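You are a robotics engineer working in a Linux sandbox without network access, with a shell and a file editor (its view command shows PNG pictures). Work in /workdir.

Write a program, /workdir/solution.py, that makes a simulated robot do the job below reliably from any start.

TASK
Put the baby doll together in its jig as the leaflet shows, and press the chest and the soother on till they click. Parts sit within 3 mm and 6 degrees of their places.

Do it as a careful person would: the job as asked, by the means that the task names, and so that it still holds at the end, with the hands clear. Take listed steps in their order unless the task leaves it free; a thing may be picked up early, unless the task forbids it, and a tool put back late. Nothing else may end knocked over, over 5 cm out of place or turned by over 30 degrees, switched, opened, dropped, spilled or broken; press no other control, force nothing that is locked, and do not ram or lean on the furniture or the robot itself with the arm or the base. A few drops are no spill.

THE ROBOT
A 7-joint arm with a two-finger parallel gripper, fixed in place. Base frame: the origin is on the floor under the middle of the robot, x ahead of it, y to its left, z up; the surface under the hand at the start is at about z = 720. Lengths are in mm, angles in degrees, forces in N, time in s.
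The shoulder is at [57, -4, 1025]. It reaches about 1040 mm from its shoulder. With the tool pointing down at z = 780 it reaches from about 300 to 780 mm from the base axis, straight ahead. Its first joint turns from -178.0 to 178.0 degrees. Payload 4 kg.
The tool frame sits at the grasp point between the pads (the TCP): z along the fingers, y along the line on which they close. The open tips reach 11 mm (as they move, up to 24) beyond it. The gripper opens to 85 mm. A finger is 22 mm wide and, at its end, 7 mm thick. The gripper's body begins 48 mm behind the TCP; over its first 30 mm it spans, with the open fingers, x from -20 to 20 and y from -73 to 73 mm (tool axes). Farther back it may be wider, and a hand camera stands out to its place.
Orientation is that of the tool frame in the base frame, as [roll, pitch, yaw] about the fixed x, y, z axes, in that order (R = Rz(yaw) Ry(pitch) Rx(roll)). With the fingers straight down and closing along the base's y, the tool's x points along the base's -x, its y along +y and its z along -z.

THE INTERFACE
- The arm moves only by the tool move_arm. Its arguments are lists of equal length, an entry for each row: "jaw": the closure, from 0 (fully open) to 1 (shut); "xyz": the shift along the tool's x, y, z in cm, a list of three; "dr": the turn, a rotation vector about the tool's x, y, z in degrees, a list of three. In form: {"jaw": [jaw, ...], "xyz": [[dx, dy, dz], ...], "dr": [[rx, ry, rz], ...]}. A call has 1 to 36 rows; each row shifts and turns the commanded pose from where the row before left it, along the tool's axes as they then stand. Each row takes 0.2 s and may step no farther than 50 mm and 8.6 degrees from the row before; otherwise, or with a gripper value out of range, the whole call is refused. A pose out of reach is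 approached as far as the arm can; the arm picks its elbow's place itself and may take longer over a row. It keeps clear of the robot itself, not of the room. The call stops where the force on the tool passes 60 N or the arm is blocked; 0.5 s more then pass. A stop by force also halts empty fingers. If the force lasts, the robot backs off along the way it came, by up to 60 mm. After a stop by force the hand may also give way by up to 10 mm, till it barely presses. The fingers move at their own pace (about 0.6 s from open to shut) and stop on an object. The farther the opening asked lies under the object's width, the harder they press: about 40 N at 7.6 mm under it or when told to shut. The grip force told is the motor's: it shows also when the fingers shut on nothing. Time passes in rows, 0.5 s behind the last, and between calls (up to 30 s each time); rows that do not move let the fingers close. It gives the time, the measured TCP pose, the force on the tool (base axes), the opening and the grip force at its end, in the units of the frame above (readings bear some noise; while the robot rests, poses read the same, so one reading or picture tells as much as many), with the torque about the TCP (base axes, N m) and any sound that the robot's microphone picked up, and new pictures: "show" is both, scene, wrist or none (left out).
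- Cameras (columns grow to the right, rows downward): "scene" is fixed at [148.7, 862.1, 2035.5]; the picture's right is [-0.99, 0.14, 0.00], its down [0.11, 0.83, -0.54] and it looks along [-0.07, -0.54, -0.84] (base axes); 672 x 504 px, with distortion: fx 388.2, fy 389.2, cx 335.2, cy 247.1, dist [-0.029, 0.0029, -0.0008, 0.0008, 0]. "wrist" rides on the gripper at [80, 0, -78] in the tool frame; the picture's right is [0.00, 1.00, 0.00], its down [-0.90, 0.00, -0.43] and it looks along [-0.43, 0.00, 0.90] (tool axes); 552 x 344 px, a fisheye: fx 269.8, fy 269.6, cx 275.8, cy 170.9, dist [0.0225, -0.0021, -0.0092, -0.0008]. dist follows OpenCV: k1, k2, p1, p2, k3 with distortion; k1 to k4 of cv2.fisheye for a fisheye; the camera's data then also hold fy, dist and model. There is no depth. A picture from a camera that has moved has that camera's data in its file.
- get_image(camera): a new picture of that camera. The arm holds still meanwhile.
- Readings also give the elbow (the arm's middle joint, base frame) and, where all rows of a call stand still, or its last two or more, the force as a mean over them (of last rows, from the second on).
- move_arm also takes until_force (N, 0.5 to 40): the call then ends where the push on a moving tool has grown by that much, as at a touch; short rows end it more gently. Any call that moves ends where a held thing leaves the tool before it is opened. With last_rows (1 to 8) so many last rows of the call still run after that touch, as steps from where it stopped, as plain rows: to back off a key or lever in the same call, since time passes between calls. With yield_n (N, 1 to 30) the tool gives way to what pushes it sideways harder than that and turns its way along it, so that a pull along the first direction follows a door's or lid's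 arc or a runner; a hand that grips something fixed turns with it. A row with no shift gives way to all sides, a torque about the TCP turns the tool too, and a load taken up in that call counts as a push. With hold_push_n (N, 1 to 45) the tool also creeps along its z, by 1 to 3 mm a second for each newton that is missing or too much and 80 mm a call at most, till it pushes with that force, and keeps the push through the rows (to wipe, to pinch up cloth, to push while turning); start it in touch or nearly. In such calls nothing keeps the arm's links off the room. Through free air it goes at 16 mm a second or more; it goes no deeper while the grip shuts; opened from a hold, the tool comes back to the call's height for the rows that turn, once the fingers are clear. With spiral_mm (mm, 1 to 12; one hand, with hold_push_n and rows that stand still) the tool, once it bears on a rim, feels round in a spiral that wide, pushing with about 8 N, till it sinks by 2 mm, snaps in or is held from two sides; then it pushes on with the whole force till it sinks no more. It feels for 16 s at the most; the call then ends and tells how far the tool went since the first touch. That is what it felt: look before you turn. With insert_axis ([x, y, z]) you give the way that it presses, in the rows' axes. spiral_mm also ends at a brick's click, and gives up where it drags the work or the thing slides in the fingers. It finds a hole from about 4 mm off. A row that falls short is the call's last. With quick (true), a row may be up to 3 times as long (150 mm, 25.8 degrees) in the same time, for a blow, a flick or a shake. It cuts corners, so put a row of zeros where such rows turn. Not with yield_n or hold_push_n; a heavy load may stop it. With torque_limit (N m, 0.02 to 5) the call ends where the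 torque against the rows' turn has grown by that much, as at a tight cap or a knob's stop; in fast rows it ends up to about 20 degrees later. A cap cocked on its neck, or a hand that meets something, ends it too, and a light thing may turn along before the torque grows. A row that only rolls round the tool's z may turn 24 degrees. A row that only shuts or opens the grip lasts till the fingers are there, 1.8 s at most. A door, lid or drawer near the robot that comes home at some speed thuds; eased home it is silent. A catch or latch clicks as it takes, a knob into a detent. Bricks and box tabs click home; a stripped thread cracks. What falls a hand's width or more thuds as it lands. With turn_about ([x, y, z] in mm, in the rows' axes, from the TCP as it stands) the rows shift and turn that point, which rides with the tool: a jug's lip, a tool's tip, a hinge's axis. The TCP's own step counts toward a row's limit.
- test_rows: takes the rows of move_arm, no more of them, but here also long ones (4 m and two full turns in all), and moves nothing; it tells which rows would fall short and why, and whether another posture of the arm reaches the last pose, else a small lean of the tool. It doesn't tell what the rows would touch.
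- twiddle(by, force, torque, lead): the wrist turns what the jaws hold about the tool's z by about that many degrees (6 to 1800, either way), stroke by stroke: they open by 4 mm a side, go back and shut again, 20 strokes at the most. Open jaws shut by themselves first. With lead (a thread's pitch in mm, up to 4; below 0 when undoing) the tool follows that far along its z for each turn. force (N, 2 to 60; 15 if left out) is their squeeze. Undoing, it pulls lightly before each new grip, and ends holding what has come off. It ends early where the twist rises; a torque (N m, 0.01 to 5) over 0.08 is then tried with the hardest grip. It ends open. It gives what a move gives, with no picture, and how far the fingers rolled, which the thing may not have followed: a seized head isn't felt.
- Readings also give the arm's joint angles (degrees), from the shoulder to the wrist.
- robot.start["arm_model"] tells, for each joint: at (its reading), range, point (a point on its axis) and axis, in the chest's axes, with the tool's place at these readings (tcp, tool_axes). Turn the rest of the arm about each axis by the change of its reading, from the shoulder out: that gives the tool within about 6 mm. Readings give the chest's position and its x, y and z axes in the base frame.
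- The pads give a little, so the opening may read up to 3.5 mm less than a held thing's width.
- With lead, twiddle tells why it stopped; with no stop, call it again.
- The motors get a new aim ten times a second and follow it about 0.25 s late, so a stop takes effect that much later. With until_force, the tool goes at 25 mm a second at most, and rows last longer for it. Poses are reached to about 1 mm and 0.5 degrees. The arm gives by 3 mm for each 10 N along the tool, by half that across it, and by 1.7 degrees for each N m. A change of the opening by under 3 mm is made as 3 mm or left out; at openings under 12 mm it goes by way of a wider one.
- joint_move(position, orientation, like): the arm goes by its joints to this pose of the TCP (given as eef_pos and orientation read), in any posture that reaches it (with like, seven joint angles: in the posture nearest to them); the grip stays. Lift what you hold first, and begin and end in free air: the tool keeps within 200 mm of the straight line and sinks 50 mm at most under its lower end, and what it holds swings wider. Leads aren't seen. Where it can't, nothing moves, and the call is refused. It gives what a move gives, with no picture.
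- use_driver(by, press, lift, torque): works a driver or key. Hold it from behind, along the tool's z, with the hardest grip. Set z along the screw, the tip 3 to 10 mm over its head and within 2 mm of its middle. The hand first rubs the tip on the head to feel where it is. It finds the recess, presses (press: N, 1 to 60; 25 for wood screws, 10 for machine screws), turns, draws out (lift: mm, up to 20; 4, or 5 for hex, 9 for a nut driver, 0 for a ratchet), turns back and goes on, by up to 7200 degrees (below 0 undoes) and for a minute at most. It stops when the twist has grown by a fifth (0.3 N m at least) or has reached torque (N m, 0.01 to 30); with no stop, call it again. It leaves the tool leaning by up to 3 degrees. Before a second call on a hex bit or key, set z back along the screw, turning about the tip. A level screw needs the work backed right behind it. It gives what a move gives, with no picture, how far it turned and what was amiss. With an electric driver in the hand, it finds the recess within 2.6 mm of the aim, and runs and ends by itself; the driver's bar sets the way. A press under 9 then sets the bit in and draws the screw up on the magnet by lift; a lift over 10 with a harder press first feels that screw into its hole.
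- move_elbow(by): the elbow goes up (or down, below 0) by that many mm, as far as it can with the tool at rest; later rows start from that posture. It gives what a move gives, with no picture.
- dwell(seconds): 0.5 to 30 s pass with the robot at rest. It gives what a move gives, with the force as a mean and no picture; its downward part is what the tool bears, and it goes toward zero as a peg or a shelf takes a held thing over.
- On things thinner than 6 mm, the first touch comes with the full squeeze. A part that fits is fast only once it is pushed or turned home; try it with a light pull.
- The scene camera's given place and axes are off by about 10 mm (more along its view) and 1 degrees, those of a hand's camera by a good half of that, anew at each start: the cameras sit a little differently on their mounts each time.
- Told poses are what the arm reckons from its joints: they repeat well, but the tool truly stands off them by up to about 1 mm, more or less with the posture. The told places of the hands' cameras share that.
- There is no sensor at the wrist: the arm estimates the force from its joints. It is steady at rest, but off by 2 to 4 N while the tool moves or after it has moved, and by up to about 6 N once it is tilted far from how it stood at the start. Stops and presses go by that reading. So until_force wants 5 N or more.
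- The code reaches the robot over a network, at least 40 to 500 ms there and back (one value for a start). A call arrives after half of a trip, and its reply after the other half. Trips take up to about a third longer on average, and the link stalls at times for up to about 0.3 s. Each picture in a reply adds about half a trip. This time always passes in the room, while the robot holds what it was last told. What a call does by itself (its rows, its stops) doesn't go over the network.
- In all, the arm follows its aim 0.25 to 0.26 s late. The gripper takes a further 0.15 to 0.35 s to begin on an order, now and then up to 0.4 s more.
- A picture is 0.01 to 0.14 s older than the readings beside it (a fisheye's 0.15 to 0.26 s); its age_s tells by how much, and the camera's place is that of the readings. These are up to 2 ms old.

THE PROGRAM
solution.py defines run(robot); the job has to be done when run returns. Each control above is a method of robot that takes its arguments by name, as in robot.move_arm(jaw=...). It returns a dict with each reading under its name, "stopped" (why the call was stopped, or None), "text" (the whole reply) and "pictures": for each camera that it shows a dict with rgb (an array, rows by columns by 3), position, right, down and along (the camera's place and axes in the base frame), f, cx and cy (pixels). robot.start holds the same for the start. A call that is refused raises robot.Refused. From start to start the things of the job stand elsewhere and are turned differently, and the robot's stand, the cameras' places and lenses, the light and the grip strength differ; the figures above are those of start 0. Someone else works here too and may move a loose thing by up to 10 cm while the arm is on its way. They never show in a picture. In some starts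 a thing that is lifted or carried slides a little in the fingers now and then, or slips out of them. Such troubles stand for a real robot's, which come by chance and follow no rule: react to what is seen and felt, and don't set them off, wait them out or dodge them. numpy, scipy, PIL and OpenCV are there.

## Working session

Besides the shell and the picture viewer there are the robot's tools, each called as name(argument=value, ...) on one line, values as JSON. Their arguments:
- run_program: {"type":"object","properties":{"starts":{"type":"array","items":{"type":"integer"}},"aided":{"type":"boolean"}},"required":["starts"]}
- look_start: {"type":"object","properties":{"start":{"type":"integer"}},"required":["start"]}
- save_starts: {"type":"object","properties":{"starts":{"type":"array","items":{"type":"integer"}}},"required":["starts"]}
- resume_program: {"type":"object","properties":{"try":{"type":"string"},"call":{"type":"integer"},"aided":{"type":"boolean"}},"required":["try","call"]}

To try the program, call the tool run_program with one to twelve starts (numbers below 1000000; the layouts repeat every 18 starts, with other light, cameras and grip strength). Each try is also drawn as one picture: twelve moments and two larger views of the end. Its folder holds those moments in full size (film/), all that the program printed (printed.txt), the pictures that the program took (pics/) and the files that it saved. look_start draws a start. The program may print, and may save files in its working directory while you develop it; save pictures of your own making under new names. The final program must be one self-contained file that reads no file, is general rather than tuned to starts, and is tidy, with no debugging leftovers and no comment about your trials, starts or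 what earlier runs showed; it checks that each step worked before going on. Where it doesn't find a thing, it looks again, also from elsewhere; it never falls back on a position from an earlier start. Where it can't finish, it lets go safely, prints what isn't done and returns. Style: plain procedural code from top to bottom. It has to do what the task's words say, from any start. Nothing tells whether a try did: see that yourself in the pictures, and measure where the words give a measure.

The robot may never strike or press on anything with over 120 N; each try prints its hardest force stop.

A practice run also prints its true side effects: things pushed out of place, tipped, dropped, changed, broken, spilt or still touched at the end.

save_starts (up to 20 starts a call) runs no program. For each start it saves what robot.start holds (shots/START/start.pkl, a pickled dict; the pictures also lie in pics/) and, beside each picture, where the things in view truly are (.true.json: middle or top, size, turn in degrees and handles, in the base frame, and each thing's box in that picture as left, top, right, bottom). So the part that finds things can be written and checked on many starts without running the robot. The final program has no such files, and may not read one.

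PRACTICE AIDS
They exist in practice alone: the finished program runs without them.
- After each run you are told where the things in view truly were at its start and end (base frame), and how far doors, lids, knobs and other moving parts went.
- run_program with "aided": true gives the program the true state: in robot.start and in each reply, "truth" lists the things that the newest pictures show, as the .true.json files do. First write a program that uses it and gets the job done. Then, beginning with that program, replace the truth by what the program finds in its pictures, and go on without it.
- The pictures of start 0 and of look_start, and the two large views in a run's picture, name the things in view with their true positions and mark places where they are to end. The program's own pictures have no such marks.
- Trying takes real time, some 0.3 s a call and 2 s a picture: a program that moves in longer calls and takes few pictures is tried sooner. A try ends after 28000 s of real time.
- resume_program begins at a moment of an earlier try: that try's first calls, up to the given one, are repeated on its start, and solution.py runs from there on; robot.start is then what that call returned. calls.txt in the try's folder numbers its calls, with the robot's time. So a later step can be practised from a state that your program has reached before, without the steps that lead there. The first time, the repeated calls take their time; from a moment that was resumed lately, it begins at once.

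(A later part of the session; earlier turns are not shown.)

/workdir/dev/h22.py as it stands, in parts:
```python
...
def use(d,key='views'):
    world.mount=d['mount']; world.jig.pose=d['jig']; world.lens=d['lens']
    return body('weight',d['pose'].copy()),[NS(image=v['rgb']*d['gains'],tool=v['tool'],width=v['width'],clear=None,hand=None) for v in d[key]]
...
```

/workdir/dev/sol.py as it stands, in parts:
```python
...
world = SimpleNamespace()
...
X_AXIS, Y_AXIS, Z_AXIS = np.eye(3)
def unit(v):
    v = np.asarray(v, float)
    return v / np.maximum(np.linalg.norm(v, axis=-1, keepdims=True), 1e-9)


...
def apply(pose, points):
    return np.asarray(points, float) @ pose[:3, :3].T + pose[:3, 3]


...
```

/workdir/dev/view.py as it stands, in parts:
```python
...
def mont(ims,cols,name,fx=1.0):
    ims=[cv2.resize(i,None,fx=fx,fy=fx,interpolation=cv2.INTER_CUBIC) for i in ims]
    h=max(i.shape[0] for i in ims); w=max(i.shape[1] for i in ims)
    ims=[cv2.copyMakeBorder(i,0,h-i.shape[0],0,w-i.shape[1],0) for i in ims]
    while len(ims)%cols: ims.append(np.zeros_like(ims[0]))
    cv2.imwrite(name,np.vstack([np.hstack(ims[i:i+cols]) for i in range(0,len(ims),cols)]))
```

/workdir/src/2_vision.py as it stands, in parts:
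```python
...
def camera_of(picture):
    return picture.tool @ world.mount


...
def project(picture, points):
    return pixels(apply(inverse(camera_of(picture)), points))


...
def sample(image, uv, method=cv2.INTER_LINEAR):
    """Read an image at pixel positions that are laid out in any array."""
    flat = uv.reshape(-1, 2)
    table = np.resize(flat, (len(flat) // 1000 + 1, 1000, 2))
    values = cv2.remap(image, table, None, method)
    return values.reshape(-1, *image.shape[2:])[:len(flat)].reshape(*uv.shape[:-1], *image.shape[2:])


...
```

```bash
cd /workdir; cat src/8_handling.py src/9_run.py; cat dev/rec.py dev/trace.py dev/sm.sh dev/tr.sh
```

```text
# ---------------------------------------------------------------- handling

# How far above its place a part is sure to have entered, and its play there along x and y.
FITS = {"back": (1.9, (1.2, 1.2)), "weight": (4.3, (0.5, 0.5)), "drum": (4.3, (0.5, 0.5)),
        "right leg": (3.5, (1.5, 0.7)), "left leg": (3.5, (1.5, 0.7)), "head": (3.5, (1.5, 0.7)),
        "right arm": (3.5, (0.7, 1.5)), "left arm": (3.5, (0.7, 1.5)),
        "chest": (5, (0.7, 0.7)), "soother": (2.8, (0.7, 0.7))}
POCKET_DEPTH, HARDEST_PUSH = 7.1, 48


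def holding():
    return world.reply["width"] > 85 * (1 - world.jaw) + 4


def tool_for(hold, pose):
    return pose @ inverse(hold.pose)


def pick_up(plan):
    """Grip a part as planned; tells whether it is in the fingers."""
    hold, part, opening = plan.hold, plan.hold.part, plan.opening
    if not travel(backed_off(tool_for(hold, part.pose)), plan.joints, opening):
        return False
    set_opening(opening)
    if not still_there(part, take_picture()):
        return False
    pick = tool_for(hold, part.pose)
    if move(backed_off(pick, 38), step=12):
        move(pick, step=3, until_force=7)
    if np.linalg.norm((tool_now() - pick)[:3, 3]) < 3:
        set_opening(max(hold.width - 14, 0))
        if holding() and abs(world.reply["width"] - hold.width) < 6:
            planned, hold.pose = hold.pose, inverse(tool_now()) @ part.pose
            hold.pose[1, 3] += (apply(planned, MIDDLE[part.kind]) - apply(hold.pose, MIDDLE[part.kind]))[1]
            return True
        set_opening(opening)
    world.missed_picks.append(pick)
    part.known = False
    move(backed_off(world.aim), step=12)
    return False


def carry(hold, goal):
    """Take the held part to a pose above its goal; tells whether it got there."""
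    path = carry_path(hold, world.aim, tool_for(hold, goal), joints_now())
    return (path is not None and send(path) and move(raised(tool_for(hold, goal), 24), step=8) and holding()
            and np.linalg.norm((tool_now() - world.aim)[:3, 3]) < 6)


def see_in_hand(hold, gripped, picture, trust):
    """Find how the part sits in the fingers; tells whether it is seen there.

    It counts as having slid from where it was gripped if that fits better by more than the trust."""
    part, results = hold.part, []
    roll = 0.01 if part.kind in ROUND else 2
    for slack, spans, bonus in (((1, 1, 0.03, 0.05, 0.05, roll), (7, 4, 2.5, 2), trust),
                                ((3, 0.7, 3, 0.5, 6, roll), (12, 8, 5, 3, 2, 2), 0)):
        part.pose = picture.tool @ gripped
        share = fit(part, [picture], slack, everything(), spans, picture.tool[:3, :3])
        results.append((share + bonus if share > 0.45 else 0, part.pose))
    share, part.pose = max(results, key=lambda result: result[0])
    if share:
        hold.pose = inverse(picture.tool) @ part.pose
    return share > 0


def sighted(taker, picture):
    """The pose of the body that takes a part, corrected by a picture if that shows it well."""
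    before = taker.pose
    share = fit(taker, [picture], slack_for(taker, 1, 0.02, 0.01, 0.05), everything(), (4, 2.5, 2))
    seen, taker.pose = taker.pose, before
    return seen if share > 0.8 and np.linalg.norm((seen - before)[:3, 3]) < 1.5 else before


def lower(place):
    """Go down to a pose and on until the tool touches; gives where it then is, from that pose."""
    if move(raised(place, 10.5), step=2.5, until_force=6):
        move(raised(place, -5), step=1.0, until_force=5)
    return (tool_now() - place)[:3, 3]


def push_home():
    """From a touch, push straight down with growing force until it clicks; then ease off."""
    touch, idle = tool_now(), np.array(world.reply["wrist_force"])
    jacobian = forward(joints_now())[1]
    give = jacobian[:3] @ jacobian[2]
    for _ in range(26):
        force, drift = world.reply["wrist_force"] - idle, (tool_now() - touch)[:3, 3]
        if world.clicked or force[2] > HARDEST_PUSH or drift[2] < -7:
            break
        step = -2 * give / give[2] * (0.6, 0.6, 1) + (0.3 * force - 0.7 * drift) * (1, 1, 0)
        if not send([shifted(world.aim, step)], rest=1):
            break
    move(tool_now(), step=3)
    return world.clicked


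def insert(hold, goal, ray):
    """Lower a part into its place. While it lands on the rim, lift it and try the likeliest spot left.

    The picture's ray tells the way in which the part's place is least sure."""
    kind, place = hold.part.kind, tool_for(hold, goal)
    entered, play = FITS[kind]
    slant = (ray @ goal[:3, :2]) / abs(ray[2])
    along = unit(slant)
    spots = plane((0, 0, 0), 15, 0.2).reshape(-1, 3)[:, :2]
    fits = np.linalg.norm((spots[:, None] - spots) / play, axis=-1) < 1
    untried, centre, bias, highest = np.ones(len(spots)), np.zeros(2), np.zeros(2), -np.inf
    for _ in range(9 if kind in ROUND else 4):
        spread = np.hypot((spots - centre) @ along / 0.8, (spots - centre) @ (-along[1], along[0]) / 0.45)
        spot = spots[(fits @ (untried / (1 + spread ** 2 / 6) ** 4)).argmax()]
        aim = shifted(place, goal[:3, :2] @ (spot - bias))
        move(raised(aim, 15), step=5)
        reached = (lower(aim) + (aim - place)[:3, 3]) @ goal[:3, :3]
        if not holding() or reached[2] > 14:
            break
        inside = world.clicked or reached[2] < max(entered, highest - 4)
        if inside and kind != "soother":
            return True
        if inside and push_home():
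            move(raised(aim, -0.5), step=1.5)
            return True
        highest = max(highest, reached[2])
        if kind in ("weight", "drum"):
            centre = -0.7 * np.clip(highest - POCKET_DEPTH, -3, 3) * slant
        untried[np.linalg.norm((spots - reached[:2]) / play, axis=1) < 1] *= 0.2
        bias += 0.4 * (reached[:2] - spot)
        move(raised(world.aim, 3), step=3)
    return False


def seat(hold, goal):
    """Put the held part into its place, sighting it against the body that takes it; tells whether it is in."""
    part, gripped = hold.part, hold.pose
    place = inverse(part.taker.pose) @ goal
    for trust in (0.25, 0) if part.kind in ROUND else (0.1, 0):
        if not (holding() and move(raised(tool_for(hold, goal), 24), step=8)):
            return False
        picture = take_picture()
        if not see_in_hand(hold, gripped, picture, trust):
            return False
        goal = sighted(part.taker, picture) @ place
        if insert(hold, goal, unit(middle(part) - camera_of(picture)[:3, 3])):
            return True
    return part.kind not in ROUND and holding() and lower(tool_for(hold, goal))[2] < 10


def set_down(hold):
    """Lower the held part onto clear table if that can be reached, else onto what is under it."""
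    hold.part.pose = tool_now() @ hold.pose
    cloud = obstacles(everything(but=hold.part))
    releases = table_releases(hold.part, inverse(hold.pose), hold.width, list(free_spots(hold.part)))
    places = [(cost + extra + hand_cost(pose, hold.width + RELEASE_BY, cloud) + turn_cost(world.aim, pose), pose)
              for cost, poses in releases for extra, pose in poses]
    for _, place in cheapest(places, 20):
        if carry(hold, place @ hold.pose):
            lower(place)
            return
        if not holding():
            return
    move(raised(world.aim, table_height() - world.aim[2, 3]), step=3, until_force=6)


def let_go(hold):
    """Open the fingers, unless the part has slipped out of them, and draw them clear."""
    hold.part.pose = tool_now() @ hold.pose
    hold.part.level = False
    if holding():
        set_opening(world.reply["width"] + RELEASE_BY)
        move(backed_off(world.aim, 16), step=4)
        move(backed_off(world.aim, HOVER - 16), step=20)
    else:
        hold.part.pose = raised(hold.part.pose, table_height() + 20 - middle(hold.part)[2])
        move(drawn_in(raised(world.aim, HOVER)), step=12)
    world.hold = None


def transfer(plan, into_doll):
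    """Pick a part up and put it down as planned; tells whether all went so."""
    if not pick_up(plan):
        return False
    hold = world.hold = plan.hold
    world.clicked = False
    done = carry(hold, plan.goal) and (not into_doll or seat(hold, plan.goal))
    if not done:
        send([], rest=3)
        if holding():
            set_down(hold)
    elif not into_doll:
        lower(tool_for(hold, plan.goal))
    done = done and holding()
    let_go(hold)
    if not done:
        forget(hold.part)
    return done


def touch_top(part, poses, onward=np.zeros(3)):
    """Bring the shut finger tips down on a part in the best of these poses; tells whether they got there.

    The pose has to leave room for an onward shift."""
    cloud = obstacles(everything(but=part))
    costs = [max(hand_cost(shifted(pose, share * onward), 0, cloud) for share in (0, 0.25, 0.5, 1))
             + tilt_cost(pose) + turn_cost(world.aim, pose) for pose in poses]
    for _, pose in cheapest(zip(costs, poses), 24):
        joints = next(ways_of_standing(raised(pose, 25)), None)
        if joints is not None and travel(raised(pose, 25), joints, 0):
            set_opening(0)
            lower(pose)
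            return True
    return False


def press(part):
    """Push a part down with the shut finger tips until it clicks."""
    top = apply(part.pose, (0, 0, POINTS[part.kind][:, 2].max()))
    if touch_top(part, [raised(tool_pose(top, heading), tip_reach(0)) for heading in range(0, 360, 15)]):
        push_home()
        move(raised(world.aim, HOVER), step=10)


def slide_free(part):
    """Slide a part that cannot be gripped where it lies to a better place, under the finger tips."""
    surface = obstacles([part])
    top = surface[(surface[:, 2] - np.linalg.norm((surface - middle(part))[:, :2], axis=1)).argmax()]
    poses = [tool_pose(top, heading, lean) @ frame((11 * np.sign(lean), 0, -tip_reach(0)))
             for heading in range(0, 360, 15) for lean in range(-36, 61, 12)]
    for step in slides(part):
        if touch_top(part, poses, step):
            move(raised(world.aim, -1.5))
            move(shifted(world.aim, step), step=4, until_force=20)
            move(raised(world.aim, HOVER), step=10)
            part.pose = shifted(part.pose, step / 2)
            forget(part)
            return True
    return False


# ------------------------------------------------------------------ the job

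# The leaflet's steps: the part, what takes it, and its place in the frame of that.
STEPS = (("back", "jig", (0, 0, 12.6)),
         ("weight", "back", (15.2, 11.3, 3.5)), ("weight", "back", (15.2, -11.3, 3.5)),
         ("drum", "back", (-12.2, 0, 3.5)),
         ("right leg", "back", (31.1, -14, 3)), ("left leg", "back", (31.1, 14, 3)),
         ("right arm", "back", (-21.75, -22, 6)), ("left arm", "back", (-21.75, 22, 6)),
         ("head", "back", (-31.1, 0, -6.3)), ("chest", "back", (0, 0, 19.7)),
         ("soother", "head", (-25.5, 0, 51.5)))
PRESSED = ("chest", "soother")


def begin(robot):
    start = robot.start
    world.robot, world.reply, world.aim, world.jaw = robot, start, tool_of(start), 0.0
    world.arm, world.lens, world.mount = read_arm(start), start["pictures"]["wrist"], told_mount(start)
    world.gains, world.clicked, world.hold, world.missed_picks = white_balance(world.lens["rgb"]), False, None, []
    world.unseen = np.full((2 * UNSEEN_COUNT + 1,) * 2, UNSEEN_TOP)
    world.jig, world.parts, world.pictures = body("jig", frame((0, 0, 720))), [], []
    for kind, taker, place in STEPS:
        part = body(kind, frame())
        part.taker, part.place = next(p for p in [world.jig] + world.parts if p.kind == taker), frame(place)
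        world.parts.append(part)
    keep_picture(start)


def goal_of(part):
    """Where a part belongs. The limbs and the head, which can swivel on their pegs, go in line with the jig."""
    goal = part.taker.pose @ part.place
    if part.kind != "chest" and part.kind not in ROUND:
        goal[:3, :3] = world.jig.pose[:3, :3]
    return goal


def in_place(part, shift=2.5, turn=5.0, proud=0.0):
    """Whether a part sits in its place; one that is yet to be pressed home may stand proud of it."""
    error = inverse(goal_of(part)) @ part.pose
    x, y, z = apply(error, MIDDLE[part.kind]) - MIDDLE[part.kind]
    return (np.linalg.norm((x, y, z - np.clip(z, 0, proud))) < shift
            and (tilt_of(error) if part.kind in ROUND else np.linalg.norm(turn_of(error))) < turn)


def gap_between(one, other):
    """The level distance between two bodies."""
    return cKDTree(obstacles([one])[:, :2]).query(obstacles([other])[:, :2])[0].min()


def inspect(part):
    """Examine a part, and follow up the loose ones that are seen to have moved; tells whether it is found."""
    found, views = examine(part), world.views
    for other in moved_parts(views, part):
        forget(other)
        examine(other)
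    world.views = views
    return found


def measure_taker(part):
    """Measure anew how the back or the head lies, whichever takes this part; tells whether it is there."""
    taker, before = part.taker, part.taker.pose
    views = world.views = [] if taker is world.jig else views_round(middle(taker), CLOSE_VIEWS)
    if not views:
        return True
    if taker.kind == "back":
        share = set_level(taker, goal_of(taker)[2, 3], views)
    else:
        share = fit(taker, views, slack_for(taker, 3, 1, 3, 3), everything())
    if share < 0.55:
        taker.pose = before
    return share > 0.3


def review(part):
    """After a mishap, see anew where the loose parts are, the lost ones first; tells whether the doll is there."""
    for other in sorted(world.parts, key=lambda other: other.known):
        if not other.placed and not (other is part and other.known):
            examine(other)
    return measure_taker(part)


def set_aside(part):
    """Move a part to clear table, or at least to where it can be gripped; tells whether that worked."""
    if not inspect(part):
        return False
    plan = plan_transfer(part)
    return (transfer(plan, False) if plan else slide_free(part)) and inspect(part)


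def advance(part, limit):
    """Make one move towards seating a part: clear its place, put it in, or set it down to grip it anew.

    Tells whether the move went as planned."""
    target = body(part.kind, goal_of(part))
    near = sorted(loose_parts(but=part), key=lambda other: gap_between(other, target))
    if near and gap_between(near[0], target) < 20:
        return set_aside(near[0])
    if part.kind == "soother":
        plan = plan_transfer(part, target.pose, limit + 30)
    else:
        ready = part.level if part.kind in ROUND else tilt_of(part.pose) < 15
        plan = ready and plan_transfer(part, target.pose, limit)
    if plan:
        part.placed = transfer(plan, True)
        return part.placed
    if part.set_down and part.level and near and gap_between(near[0], target) < 60:
        return set_aside(near[0])
    plan = plan_transfer(part)
    if plan:
        part.set_down = transfer(plan, False)
        return part.set_down
    near.sort(key=lambda other: gap_between(other, part))
    return set_aside(near[0]) if near and gap_between(near[0], part) < 30 else slide_free(part)


def put_in(part):
    """Go on until a part is seen in its place, and has clicked if it is to; tells whether it is."""
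    part.set_down, reseated, world.clicked = False, 0, False
    for attempt in range(16):
        if not inspect(part):
            return False
        must_press = part.kind in PRESSED and not world.clicked
        if part.kind in PRESSED and world.clicked and in_place(part, 4, 15):
            part.placed = True
        else:
            lenient = 1 + 0.2 * min(reseated, 2)
            reseated += part.placed
            part.placed = in_place(part, 2.5 * lenient, 5 * lenient, 3 * must_press)
        if not part.placed:
            if not (advance(part, 30 + 6 * attempt) or review(part)):
                return False
        elif must_press and reseated < 4:
            press(part)
        else:
            return not must_press
    return False


def check_inside(parts, views):
    """Look the parts in the back over, and seat anew those that have shifted; tells whether all sit."""
    shifted_parts = [part for part in parts if not (refit(part, views) and in_place(part))]
    return all(put_in(part) for part in shifted_parts)


def assemble():
    """Do the leaflet's steps; gives what is not done, or None."""
    if not locate_jig():
        return "the jig was not found"
    find_parts(world.pictures[1:])
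    for step, part in enumerate(world.parts):
        if not measure_taker(part):
            return f"the {part.taker.kind} has left its place in the jig"
        if part.kind == "chest" and not check_inside(world.parts[1:step], world.views):
            return "a part in the back is out of its place, so the chest and the soother are not on"
        if not put_in(part):
            return "not in place: " + ", ".join(other.kind for other in world.parts[step:])
    return None


def run(robot):
    begin(robot)
    try:
        problem = assemble()
    except robot.Refused as refusal:
        problem = f"the robot refused a move ({refusal})"
        world.aim = tool_now()
        if world.hold:
            set_down(world.hold)
            let_go(world.hold)
    send(way_up(world.aim))
    print(f"Not done: {problem}." if problem else "The doll is together; the chest and the soother have clicked.")


# ---- dev only: recorder
import pickle as _pk, time as _tm, traceback as _tb
_LOG = []
_keep, _run = keep_picture, run


def keep_picture(reply):
    pic = _keep(reply)
    _LOG.append(dict(rgb=reply["pictures"]["wrist"]["rgb"], tool=pic.tool.copy(), width=pic.width, q=reply["joint angles"], t=reply["time_s"],
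                     truth=reply.get("truth"), mount=world.mount.copy(), jig=world.jig.pose.copy(),
                     parts=[(p.kind, p.pose.copy()) for p in world.parts], by=[f.name for f in _tb.extract_stack()[-6:-1]]))
    pic.index = len(_LOG) - 1
    return pic


def run(robot):
    t0 = _tm.process_time()
    try:
        _run(robot)
    finally:
        print("cpu", round(_tm.process_time() - t0), "sim", world.reply["time_s"], "pics", len(_LOG))
        _pk.dump(dict(log=_LOG, start={k: v for k, v in robot.start.items()}, mount=world.mount, jig=world.jig.pose,
                      parts=[(p.kind, p.pose) for p in world.parts]), open("log.pkl", "wb"))


# ---- dev only: tracing
_NAMES = {"doll back": "back", "doll chest": "chest", "doll head": "head", "left doll arm": "left arm", "right doll arm": "right arm",
          "left doll leg": "left leg", "right doll leg": "right leg", "steel weight": "weight", "voice drum": "drum", "soother": "soother"}
_TR = open("trace.txt", "w")
def _say(*a):
    print(f"[{world.reply['time_s']:.0f} p{len(_LOG)-1}]", *a, file=_TR, flush=True)
def _r(v, n=1): return np.round(np.asarray(v, float), n).tolist()
def _ps(pose): return f"{_r(pose[:3,3])} r{_r(turn_of(pose))}"
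def _truth(part):
    for d in _LOG[::-1][:1]:
        c = [t for t in d["truth"] or [] if _NAMES.get(t["name"]) == part.kind]
        if c:
            t = min(c, key=lambda t: np.linalg.norm(middle(part) - t["centre"]))
            yaw = np.degrees(np.arctan2(part.pose[1, 0], part.pose[0, 0]))
            return f"ERR {_r(middle(part) - t['centre'])} yaw {'' if part.kind in ROUND else round(wrap(yaw - t['yaw']),1)} truetilt {t['tilt']}"
    return ""
def _wrap(name, after):
    f = globals().get(name)
    if f is None: return
    def g(*a, **k):
        b = [x.pose.copy() for x in a[:1] if hasattr(x, "pose")]
        t = _tm.process_time(); r = f(*a, **k)
        after(r, b[0] if b else None, _tm.process_time() - t, *a, **k)
        return r
    globals()[name] = g
def _afit(r, b, t, thing, pictures, *a, **k):
    caller = _tb.extract_stack()[-3].name
    if caller in ("refit", "see_in_hand", "sighted", "measure_taker", "set_level", "still_there"):
        _say("  fit", caller, thing.kind, len(pictures), f"sc {r:.2f} mv", _r(middle(thing) - apply(b, MIDDLE[thing.kind])), _r(turn_of(thing.pose @ inverse(b))), _truth(thing))
_wrap("fit", _afit)
def _asend(r, b, t, path, *a, **k):
    rp = world.reply; txt = rp["text"]
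    snd = [l for l in txt.splitlines() if "heard" in l]
    if (rp["stopped"] and ("changed by as much" not in rp["stopped"] or _tb.extract_stack()[-4].name != "lower")) or snd:
        _say("  send", _tb.extract_stack()[-4].name, "STOP", (rp["stopped"] or "")[:60], snd, "at", _r(rp["eef_pos"],0), "F", rp["wrist_force"], "w", rp["width"])
_wrap("send", _asend)
def _aplan(r, b, t, part, goal=None, *a):
    if r is None: return _say("PLAN", part.kind, "aside" if goal is None else "doll", f"{t:.1f}s None")
    pick, place = tool_for(r.hold, part.pose), tool_for(r.hold, r.goal)
    _say("PLAN", part.kind, "aside" if goal is None else "doll", f"{t:.1f}s cost 0 pick {_r(pick[:3,3],0)} h{heading_and_tilt(pick)[0]:.0f} t{180-tilt_of(pick):.0f} grip {_r(inverse(r.hold.pose)[:3,3])} place {_r(place[:3,3],0)} h{heading_and_tilt(place)[0]:.0f} t{180-tilt_of(place):.0f} parttilt {tilt_of(r.goal):.0f}")
_wrap("plan_transfer", _aplan)
_wrap("pick_up", lambda r, b, t, plan: _say("PICK", plan.hold.part.kind, r, "w", world.reply["width"], "f", world.reply["grasp_force"]))
_wrap("carry", lambda r, b, t, *a: r or _say("CARRY failed"))
_wrap("lower", lambda r, b, t, *a: _say("  lower", _r(r, 2), "F", world.reply["wrist_force"], "w", world.reply["width"]))
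_wrap("insert", lambda r, b, t, hold, goal, ray: _say("INSERT", hold.part.kind, r, _r((tool_now() @ hold.pose - goal)[:3, 3], 2), "ray", _r(ray, 2)))
_wrap("change_posture", lambda r, b, t, *a: _say("  posture", _r(joints_now(), 0)))
_wrap("push_home", lambda r, b, t, *a: _say("PUSH", r, world.reply["eef_pos"], world.reply["wrist_force"]))
_wrap("forget", lambda r, b, t, part: _say("FORGET", part.kind, _tb.extract_stack()[-3].name))
_wrap("set_down", lambda r, b, t, hold: _say("SETDOWN", hold.part.kind))
_wrap("slide_free", lambda r, b, t, part: _say("DRAG", part.kind))
_wrap("travel", lambda r, b, t, *a: r or _say("TRAVEL failed"))
_wrap("look", lambda r, b, t, *a, **k: r or _say("LOOK failed"))
_wrap("shown_in", lambda r, b, t, part, *a: r or _say("  not shown", part.kind))
_wrap("tell_ends", lambda r, b, t, part, *a: part.kind == "drum" and _say("  ends", round(tilt_of(part.pose)), _r([hole_contrast(part, v) for v in a[0]], 2)))
_wrap("search", lambda r, b, t, parts, pics, c, reach, a: _say("SEARCH", reach, a, r, f"{t:.0f}s", *[f"{p.kind} {p.known} t{tilt_of(p.pose):.0f} {_truth(p)}" for p in parts if len(parts) < 3 or not p.known]))
_wrap("calibrate", lambda r, b, t, *a: _say("CAL", round(r, 2), _ps(world.jig.pose), _r(world.mount[:3, 3])))
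_wrap("examine", lambda r, b, t, part, *a: _say("EXAM", part.kind, r, "level" * int(part.level), *(("OFF", _r(apply(inverse(goal_of(part)) @ part.pose, MIDDLE[part.kind]) - MIDDLE[part.kind]), _r(turn_of(inverse(goal_of(part)) @ part.pose))) if part.placed else ("at", _r(middle(part), 0), "tilt", round(tilt_of(part.pose))))))
_wrap("put_in", lambda r, b, t, part: _say("DONE" if r else "FAILED", part.kind))
_wrap("review", lambda r, b, t, part: _say("REVIEWED", part.kind))
#!/bin/bash
# summary of runs: sm.sh 015
for d in /workdir/runs/$1_start*; do echo "== $(basename $d) $(tail -2 $d/printed.txt | cut -c1-90 | tr '\n' ' ')"; awk '
/ lower \[/{n++}
/INSERT/{printf "%s%s:%d%s ", substr($4,1,1), ($4=="left"||$4=="right")?substr($5,1,1):"", n, ($0~/False/)?"F":""; n=0}
/PLAN.* aside/{printf "S(%s)%s ", $4, ($0~/None/)?"None":""; n=-1}
/PICK/{n=0}
/PICK.*False/{printf "pickF "}
/left the tool/{printf "SLIP "}
/FORGET/{printf "forget(%s,%s) ", $4, $NF}
/SETDOWN/{printf "SETDOWN "}
/REVIEWED/{printf "REV "}
/ DROP /{printf "\n   DROP(%s) ", $4}
/DRAG/{printf "DRAG "}
/failed/{printf "%sF ", $3}
/PUSH False/{printf "pushF "}
/SEARCH (130|240)/{printf "s%s ", ($0~/True True/)?"":"F"}
/FAILED/{printf "FAILED "}
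END{print ""}' $d/trace.txt; done
#!/bin/bash
# compact trace
sed -E 's/ \| wrist_force.*position: \[[^]]*\] \| chest axes: \[\[.*\]\]//; s/; the commanded pose.*one//' /workdir/runs/$1/trace.txt | grep -E "${2:-.}" | cut -c1-${3:-200}
```

```bash
cd /workdir; cat dev/h21.py dev/h22.py; ls -la /tmp/wdata.pkl
```

```text
from h10 import *
import os,re
data=[]
for run in [r for r in sorted(os.listdir('/workdir/runs')) if r[:3]>='016' and os.path.exists(f'/workdir/runs/{r}/log.pkl') and os.path.exists(f'/workdir/runs/{r}/trace.txt')]:
    L=load(run)
    if not L['log'][-1]['truth']: continue
    for l in open(f'/workdir/runs/{run}/trace.txt'):
        m=re.match(r'\[\d+ p(\d+)\] EXAM weight True (level)? ?at (\[.*?\]) tilt (\d+)',l)
        if not m: continue
        n=int(m.group(1)); c=np.array(eval(m.group(3)))
        if n+1>=len(L['log']): continue
        d=L['log'][n+1]
        pose=min((p for k,p in d['parts'] if k=='weight'),key=lambda p:np.linalg.norm(apply(p,MIDDLE['weight'])-c))
        ts=[t for k in (n-1,n) for t in L['log'][k]['truth'] or [] if 'weight' in t['name'] and np.linalg.norm(c-t['centre'])<4]
        if not ts or np.linalg.norm(apply(pose,MIDDLE['weight'])-c)>2: continue
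        views=world.pictures[n-1:n+1] if m.group(2) else world.pictures[n-2:n+1]
        nxt=world.pictures[n+1:n+3]
        data.append(dict(run=run,n=n,pose=pose,level=bool(m.group(2)),truth=ts[-1],mount=d['mount'],jig=d['jig'],lens={k:v for k,v in world.lens.items()},gains=world.gains,
            views=[dict(rgb=v.d['rgb'],tool=v.tool,width=v.width) for v in views],nxt=[dict(rgb=v.d['rgb'],tool=v.tool,width=v.width,by=v.d['by']) for v in nxt]))
pickle.dump(data,open('/tmp/wdata.pkl','wb'))
import collections
print(collections.Counter((d['level'],round(d['truth']['tilt']/45)*45) for d in data))
from h10 import *
data=pickle.load(open('/tmp/wdata.pkl','rb'))
load('021_start117',1)
def use(d,key='views'):
    world.mount=d['mount']; world.jig.pose=d['jig']; world.lens=d['lens']
    return body('weight',d['pose'].copy()),[NS(image=v['rgb']*d['gains'],tool=v['tool'],width=v['width'],clear=None,hand=None) for v in d[key]]
if __name__=='__main__':
    ims=[];seen=set()
    for d in data:
        if abs(d['truth']['tilt']-90)<3 and d['run'] not in seen and d['truth']['centre'][2]<735:
            seen.add(d['run']); p,vs=use(d); v=min(vs,key=lambda v:abs(unit(camera_of(v)[:3,3]-middle(p))@p.pose[:3,2]))
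            a=p.pose[:3,2]; eye=unit(camera_of(v)[:3,3]-middle(p)); b=unit(np.cross(eye,a))
            s=np.linspace(-19,19,270); g=middle(p)+s[None,:,None]*a+s[:,None,None]*b
            im=np.clip(sample(v.image,project(v,g),cv2.INTER_CUBIC),0,255).astype(np.uint8)[:,:,::-1].copy()
            cv2.putText(im,f"{d['run'][4:]} {d['n']} {d['truth']['yaw']:.0f}/{np.degrees(np.arctan2(a[1],a[0])):.0f}",(5,18),0,0.5,(0,255,255),1); ims.append(im)
    mont(ims[:18],6,'/workdir/v.png',1.0)
-rw-r--r-- 1 agent agent 810729684 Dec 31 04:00 /tmp/wdata.pkl
```

```bash
cd /workdir/dev; cat > h23.py <<'EOF'
from h22 import *
import collections
def top_crop(p,v,R=11,n=200):
    s=np.linspace(-R,R,n); top=apply(p.pose,(0,0,26))
    e=camera_of(v)[:3,3]-top; a=unit(e*(1,1,0)); b=np.cross(Z_AXIS,a)
    g=top+s[None,:,None]*b+s[:,None,None]*a
    return np.clip(sample(v.image,project(v,g),cv2.INTER_CUBIC),0,255).astype(np.uint8)[:,:,::-1].copy()
if __name__=='__main__':
    ims=[]
    dn=[d for d in data if d['level'] and d['truth']['tilt']>170]
    up=[d for d in data if d['level'] and d['truth']['tilt']<10]
    print(collections.Counter(d['run'] for d in dn))
    seen=set()
    for d in dn:
        if d['run'] in seen: continue
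        seen.add(d['run'])
        u=[x for x in up if x['run']==d['run']]
        for x in [d]+u[:1]:
            p,vs=use(x)
            for v in vs:
                im=top_crop(p,v); cv2.putText(im,f"{x['run'][:3]}_{x['run'][9:]} {x['truth']['tilt']:.0f}",(5,18),0,0.5,(0,255,255),1); ims.append(im)
        while len(ims)%4: ims.append(np.zeros_like(ims[0]))
    mont(ims[:40],8,'/workdir/v.png',1.0)
EOF
python3 h23.py
```

```text
Counter({'022_start112': 3, '022_start35': 3, '022_start20': 2, '022_start29': 2, '022_start32': 2, '020_start113': 1, '020_start116': 1, '021_start113': 1, '021_start115': 1, '021_start117': 1, '021_start25': 1, '022_start117': 1, '022_start21': 1})
```

View /workdir/v.png

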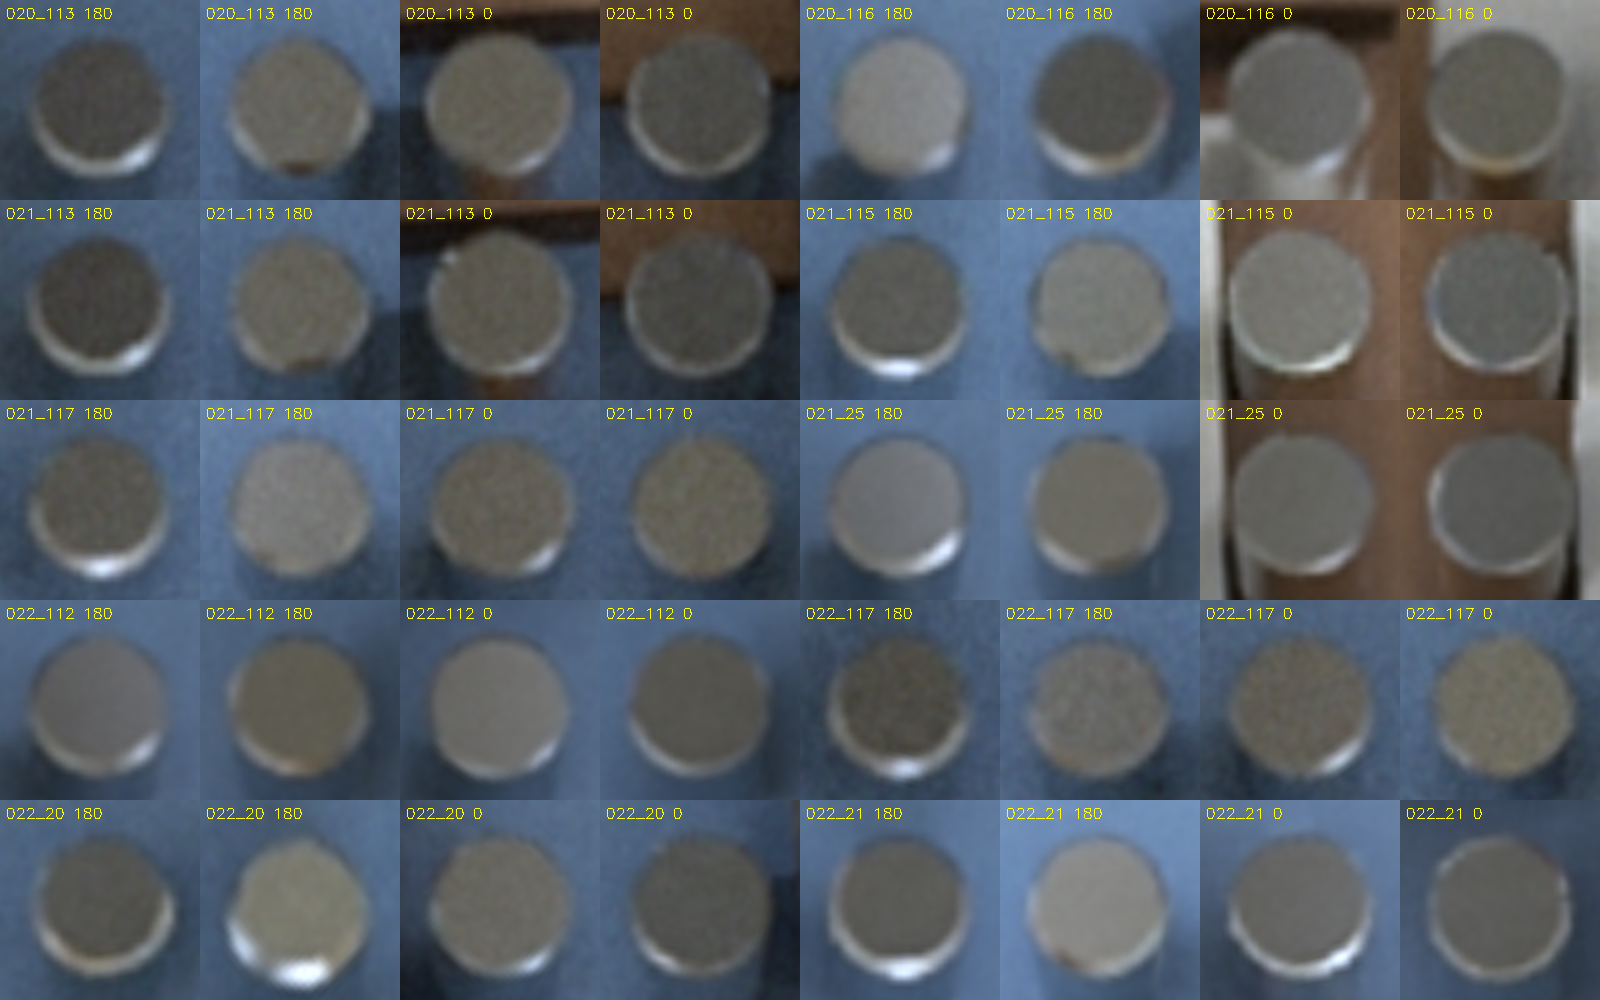

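```bash
cd /workdir/dev; cat > h24.py <<'EOF'
from h22 import *
import collections
def radial(p,v,radii,top=26):
    ang=np.linspace(0,2*np.pi,36,endpoint=False)
    pts=np.stack([np.outer(np.cos(ang),radii),np.outer(np.sin(ang),radii),np.full((36,len(radii)),top)],-1)
    return sample(v.image,project(v,apply(p.pose,pts)),cv2.INTER_CUBIC)
radii=np.arange(4.5,9.01,0.1)
def face(p,v,frac=0.5,thr=10,pc=30):
    prof=radial(p,v,radii)
    c=np.median(prof[:,:6].reshape(-1,3),0)
    diff=np.linalg.norm(prof-c,axis=-1)
    lim=np.maximum(frac*diff[:,radii<8.2].max(1),thr)
    over=diff>lim[:,None]; over[:,-1]=True
    r=radii[over.argmax(1)]
    return np.percentile(r[:18]+r[18:],pc)
def face2(p,v,thr=3,pc=30,rel=0.5):
    prof=radial(p,v,radii)
    g=np.linalg.norm(prof[:,2:]-prof[:,:-2],axis=-1); g=cv2.blur(g,(3,3))
    rr=radii[1:-1]
    pk=(g[:,1:-1]>=g[:,:-2])&(g[:,1:-1]>g[:,2:])&(g[:,1:-1]>np.maximum(thr,rel*g.max(1))[:,None]); pk[:,-1]=True
    r=rr[1:-1][pk.argmax(1)]
    return np.percentile(r[:18]+r[18:],pc)
S=[d for d in data if d['level'] and (d['truth']['tilt']>170 or d['truth']['tilt']<10)]
lab=np.array([d['truth']['tilt']>170 for d in S])
U=[use(d) for d in S]
def ev(f,**k):
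    vals=[]
    for d,(p,vs) in zip(S,U):
        world.mount=d['mount']; world.lens=d['lens']
        vals.append(np.mean([f(p,v,**k) for v in vs]))
    vals=np.array(vals); a,b=vals[lab],vals[~lab]
    print(f.__name__,k,'down',a.mean().round(2),a.std().round(2),np.sort(a)[-3:].round(2),'up',b.mean().round(2),b.std().round(2),np.sort(b)[:5].round(2))
    return vals
if __name__=='__main__':
  for frac in (0.35,0.5):
    for pc in (20,50):
        ev(face,frac=frac,pc=pc)
  for rel in (0.3,0.5):
    for pc in (20,50):
        ev(face2,rel=rel,pc=pc)
EOF
python3 h24.py
```

```text
face {'frac': 0.35, 'pc': 20} down 12.51 0.56 [13.02 13.07 13.17] up 13.33 0.64 [10.65 11.22 11.32 11.35 11.35]
face {'frac': 0.35, 'pc': 50} down 13.08 0.23 [13.35 13.35 13.42] up 13.81 0.46 [11.3  11.52 11.57 11.9  12.  ]
face {'frac': 0.5, 'pc': 20} down 13.29 0.34 [13.57 13.65 13.7 ] up 13.9 0.49 [11.24 11.58 11.62 11.79 12.05]
face {'frac': 0.5, 'pc': 50} down 13.67 0.18 [13.87 13.97 14.02] up 14.3 0.33 [12.47 12.57 12.62 12.92 12.97]
face2 {'rel': 0.3, 'pc': 20} down 13.1 0.14 [13.22 13.23 13.39] up 13.89 0.24 [12.77 13.19 13.4  13.45 13.46]
face2 {'rel': 0.3, 'pc': 50} down 13.4 0.15 [13.55 13.72 13.8 ] up 14.29 0.28 [13.62 13.72 13.75 13.8  13.82]
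face2 {'rel': 0.5, 'pc': 20} down 13.23 0.1 [13.33 13.42 13.45] up 14.09 0.32 [13.49 13.52 13.53 13.53 13.55]
face2 {'rel': 0.5, 'pc': 50} down 13.75 0.29 [14.05 14.3  14.4 ] up 14.56 0.34 [13.62 13.92 13.97 14.   14.02]
```

```bash
cd /workdir/dev; cat > h25.py <<'EOF'
from h24 import *
def hough(p,v,pw=0.5,norm=True):
    rr=np.arange(5.0,9.01,0.1)
    prof=radial(p,v,rr)
    g=np.linalg.norm(prof[:,2:]-prof[:,:-2],axis=-1); rr=rr[1:-1]
    g=g/(g.max(1,keepdims=True)+4) if norm else g**pw
    ang=np.linspace(0,2*np.pi,36,endpoint=False)
    best=(0,0)
    Rs=np.arange(6.0,7.7,0.05)
    for cx,cy in product(np.arange(-0.6,0.61,0.1),repeat=2):
        r=Rs[:,None]+cx*np.cos(ang)+cy*np.sin(ang)
        k=np.clip(np.round((r-rr[0])/0.1).astype(int),0,len(rr)-1)
        s=g[np.arange(36),k].mean(1)
        if s.max()>best[0]: best=(s.max(),Rs[s.argmax()])
    return 2*best[1]
def face3(p,v,rel=0.5,thr=3,pc=20,step=0.1):
    prof=radial(p,v,radii)
    g=np.linalg.norm(prof[:,2:]-prof[:,:-2],axis=-1); g=cv2.blur(g,(3,3))
    rr=radii[1:-1]
    pk=(g[:,1:-1]>=g[:,:-2])&(g[:,1:-1]>g[:,2:])&(g[:,1:-1]>np.maximum(thr,rel*g.max(1))[:,None]); pk[:,-1]=True
    r=rr[1:-1][pk.argmax(1)]
    d=np.sort(r[:18]+r[18:])
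    return d[1:pc].mean()
def first(p,v,lo=0.35):
    # first radius where gradient magnitude passes share of its max
    prof=radial(p,v,radii)
    g=np.linalg.norm(prof[:,2:]-prof[:,:-2],axis=-1); g=cv2.blur(g,(3,3))
    rr=radii[1:-1]
    r=rr[(g>lo*g.max(1,keepdims=True)).argmax(1)]
    return np.median(r[:18]+r[18:])
ev(hough); ev(hough,norm=False)
for rel in (0.4,0.5,0.6,0.7):
    for pc in (5,7,9): ev(face3,rel=rel,pc=pc)
for lo in (0.5,0.7,0.85): ev(first,lo=lo)
EOF
python3 h25.py
```

```text
hough {} down 14.72 0.54 [15.3 15.3 15.3] up 15.0 0.28 [14.2  14.25 14.3  14.35 14.4 ]
hough {'norm': False} down 14.77 0.51 [15.3 15.3 15.3] up 15.01 0.28 [14.2  14.35 14.4  14.4  14.4 ]
face3 {'rel': 0.4, 'pc': 5} down 13.07 0.13 [13.19 13.21 13.31] up 13.9 0.25 [13.22 13.26 13.35 13.37 13.41]
face3 {'rel': 0.4, 'pc': 7} down 13.14 0.12 [13.26 13.28 13.36] up 13.99 0.25 [13.45 13.47 13.48 13.49 13.49]
face3 {'rel': 0.4, 'pc': 9} down 13.21 0.12 [13.36 13.4  13.41] up 14.08 0.26 [13.52 13.57 13.58 13.58 13.59]
face3 {'rel': 0.5, 'pc': 5} down 13.16 0.11 [13.29 13.37 13.39] up 14.0 0.29 [13.41 13.45 13.45 13.47 13.49]
face3 {'rel': 0.5, 'pc': 7} down 13.24 0.1 [13.37 13.4  13.41] up 14.09 0.3 [13.49 13.51 13.57 13.57 13.6 ]
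face3 {'rel': 0.5, 'pc': 9} down 13.34 0.12 [13.49 13.52 13.56] up 14.19 0.3 [13.52 13.64 13.66 13.67 13.68]
face3 {'rel': 0.6, 'pc': 5} down 13.3 0.16 [13.5  13.52 13.71] up 14.13 0.34 [13.45 13.49 13.55 13.57 13.57]
face3 {'rel': 0.6, 'pc': 7} down 13.42 0.18 [13.63 13.64 13.85] up 14.24 0.33 [13.52 13.62 13.62 13.69 13.7 ]
face3 {'rel': 0.6, 'pc': 9} down 13.54 0.19 [13.79 13.83 13.97] up 14.34 0.33 [13.59 13.7  13.75 13.77 13.81]
face3 {'rel': 0.7, 'pc': 5} down 13.59 0.27 [13.96 13.97 14.22] up 14.28 0.36 [13.51 13.57 13.66 13.67 13.69]
face3 {'rel': 0.7, 'pc': 7} down 13.71 0.28 [14.18 14.19 14.37] up 14.4 0.35 [13.67 13.68 13.77 13.77 13.86]
face3 {'rel': 0.7, 'pc': 9} down 13.83 0.29 [14.31 14.34 14.5 ] up 14.51 0.34 [13.81 13.82 13.87 13.87 13.99]
first {'lo': 0.5} down 12.76 0.28 [13.25 13.27 13.35] up 13.49 0.35 [12.75 12.75 12.77 12.77 12.77]
first {'lo': 0.7} down 13.63 0.34 [14.05 14.22 14.35] up 14.21 0.35 [13.52 13.55 13.6  13.6  13.62]
first {'lo': 0.85} down 14.25 0.41 [14.65 14.9  15.07] up 14.75 0.39 [13.9  13.95 14.   14.05 14.05]
```

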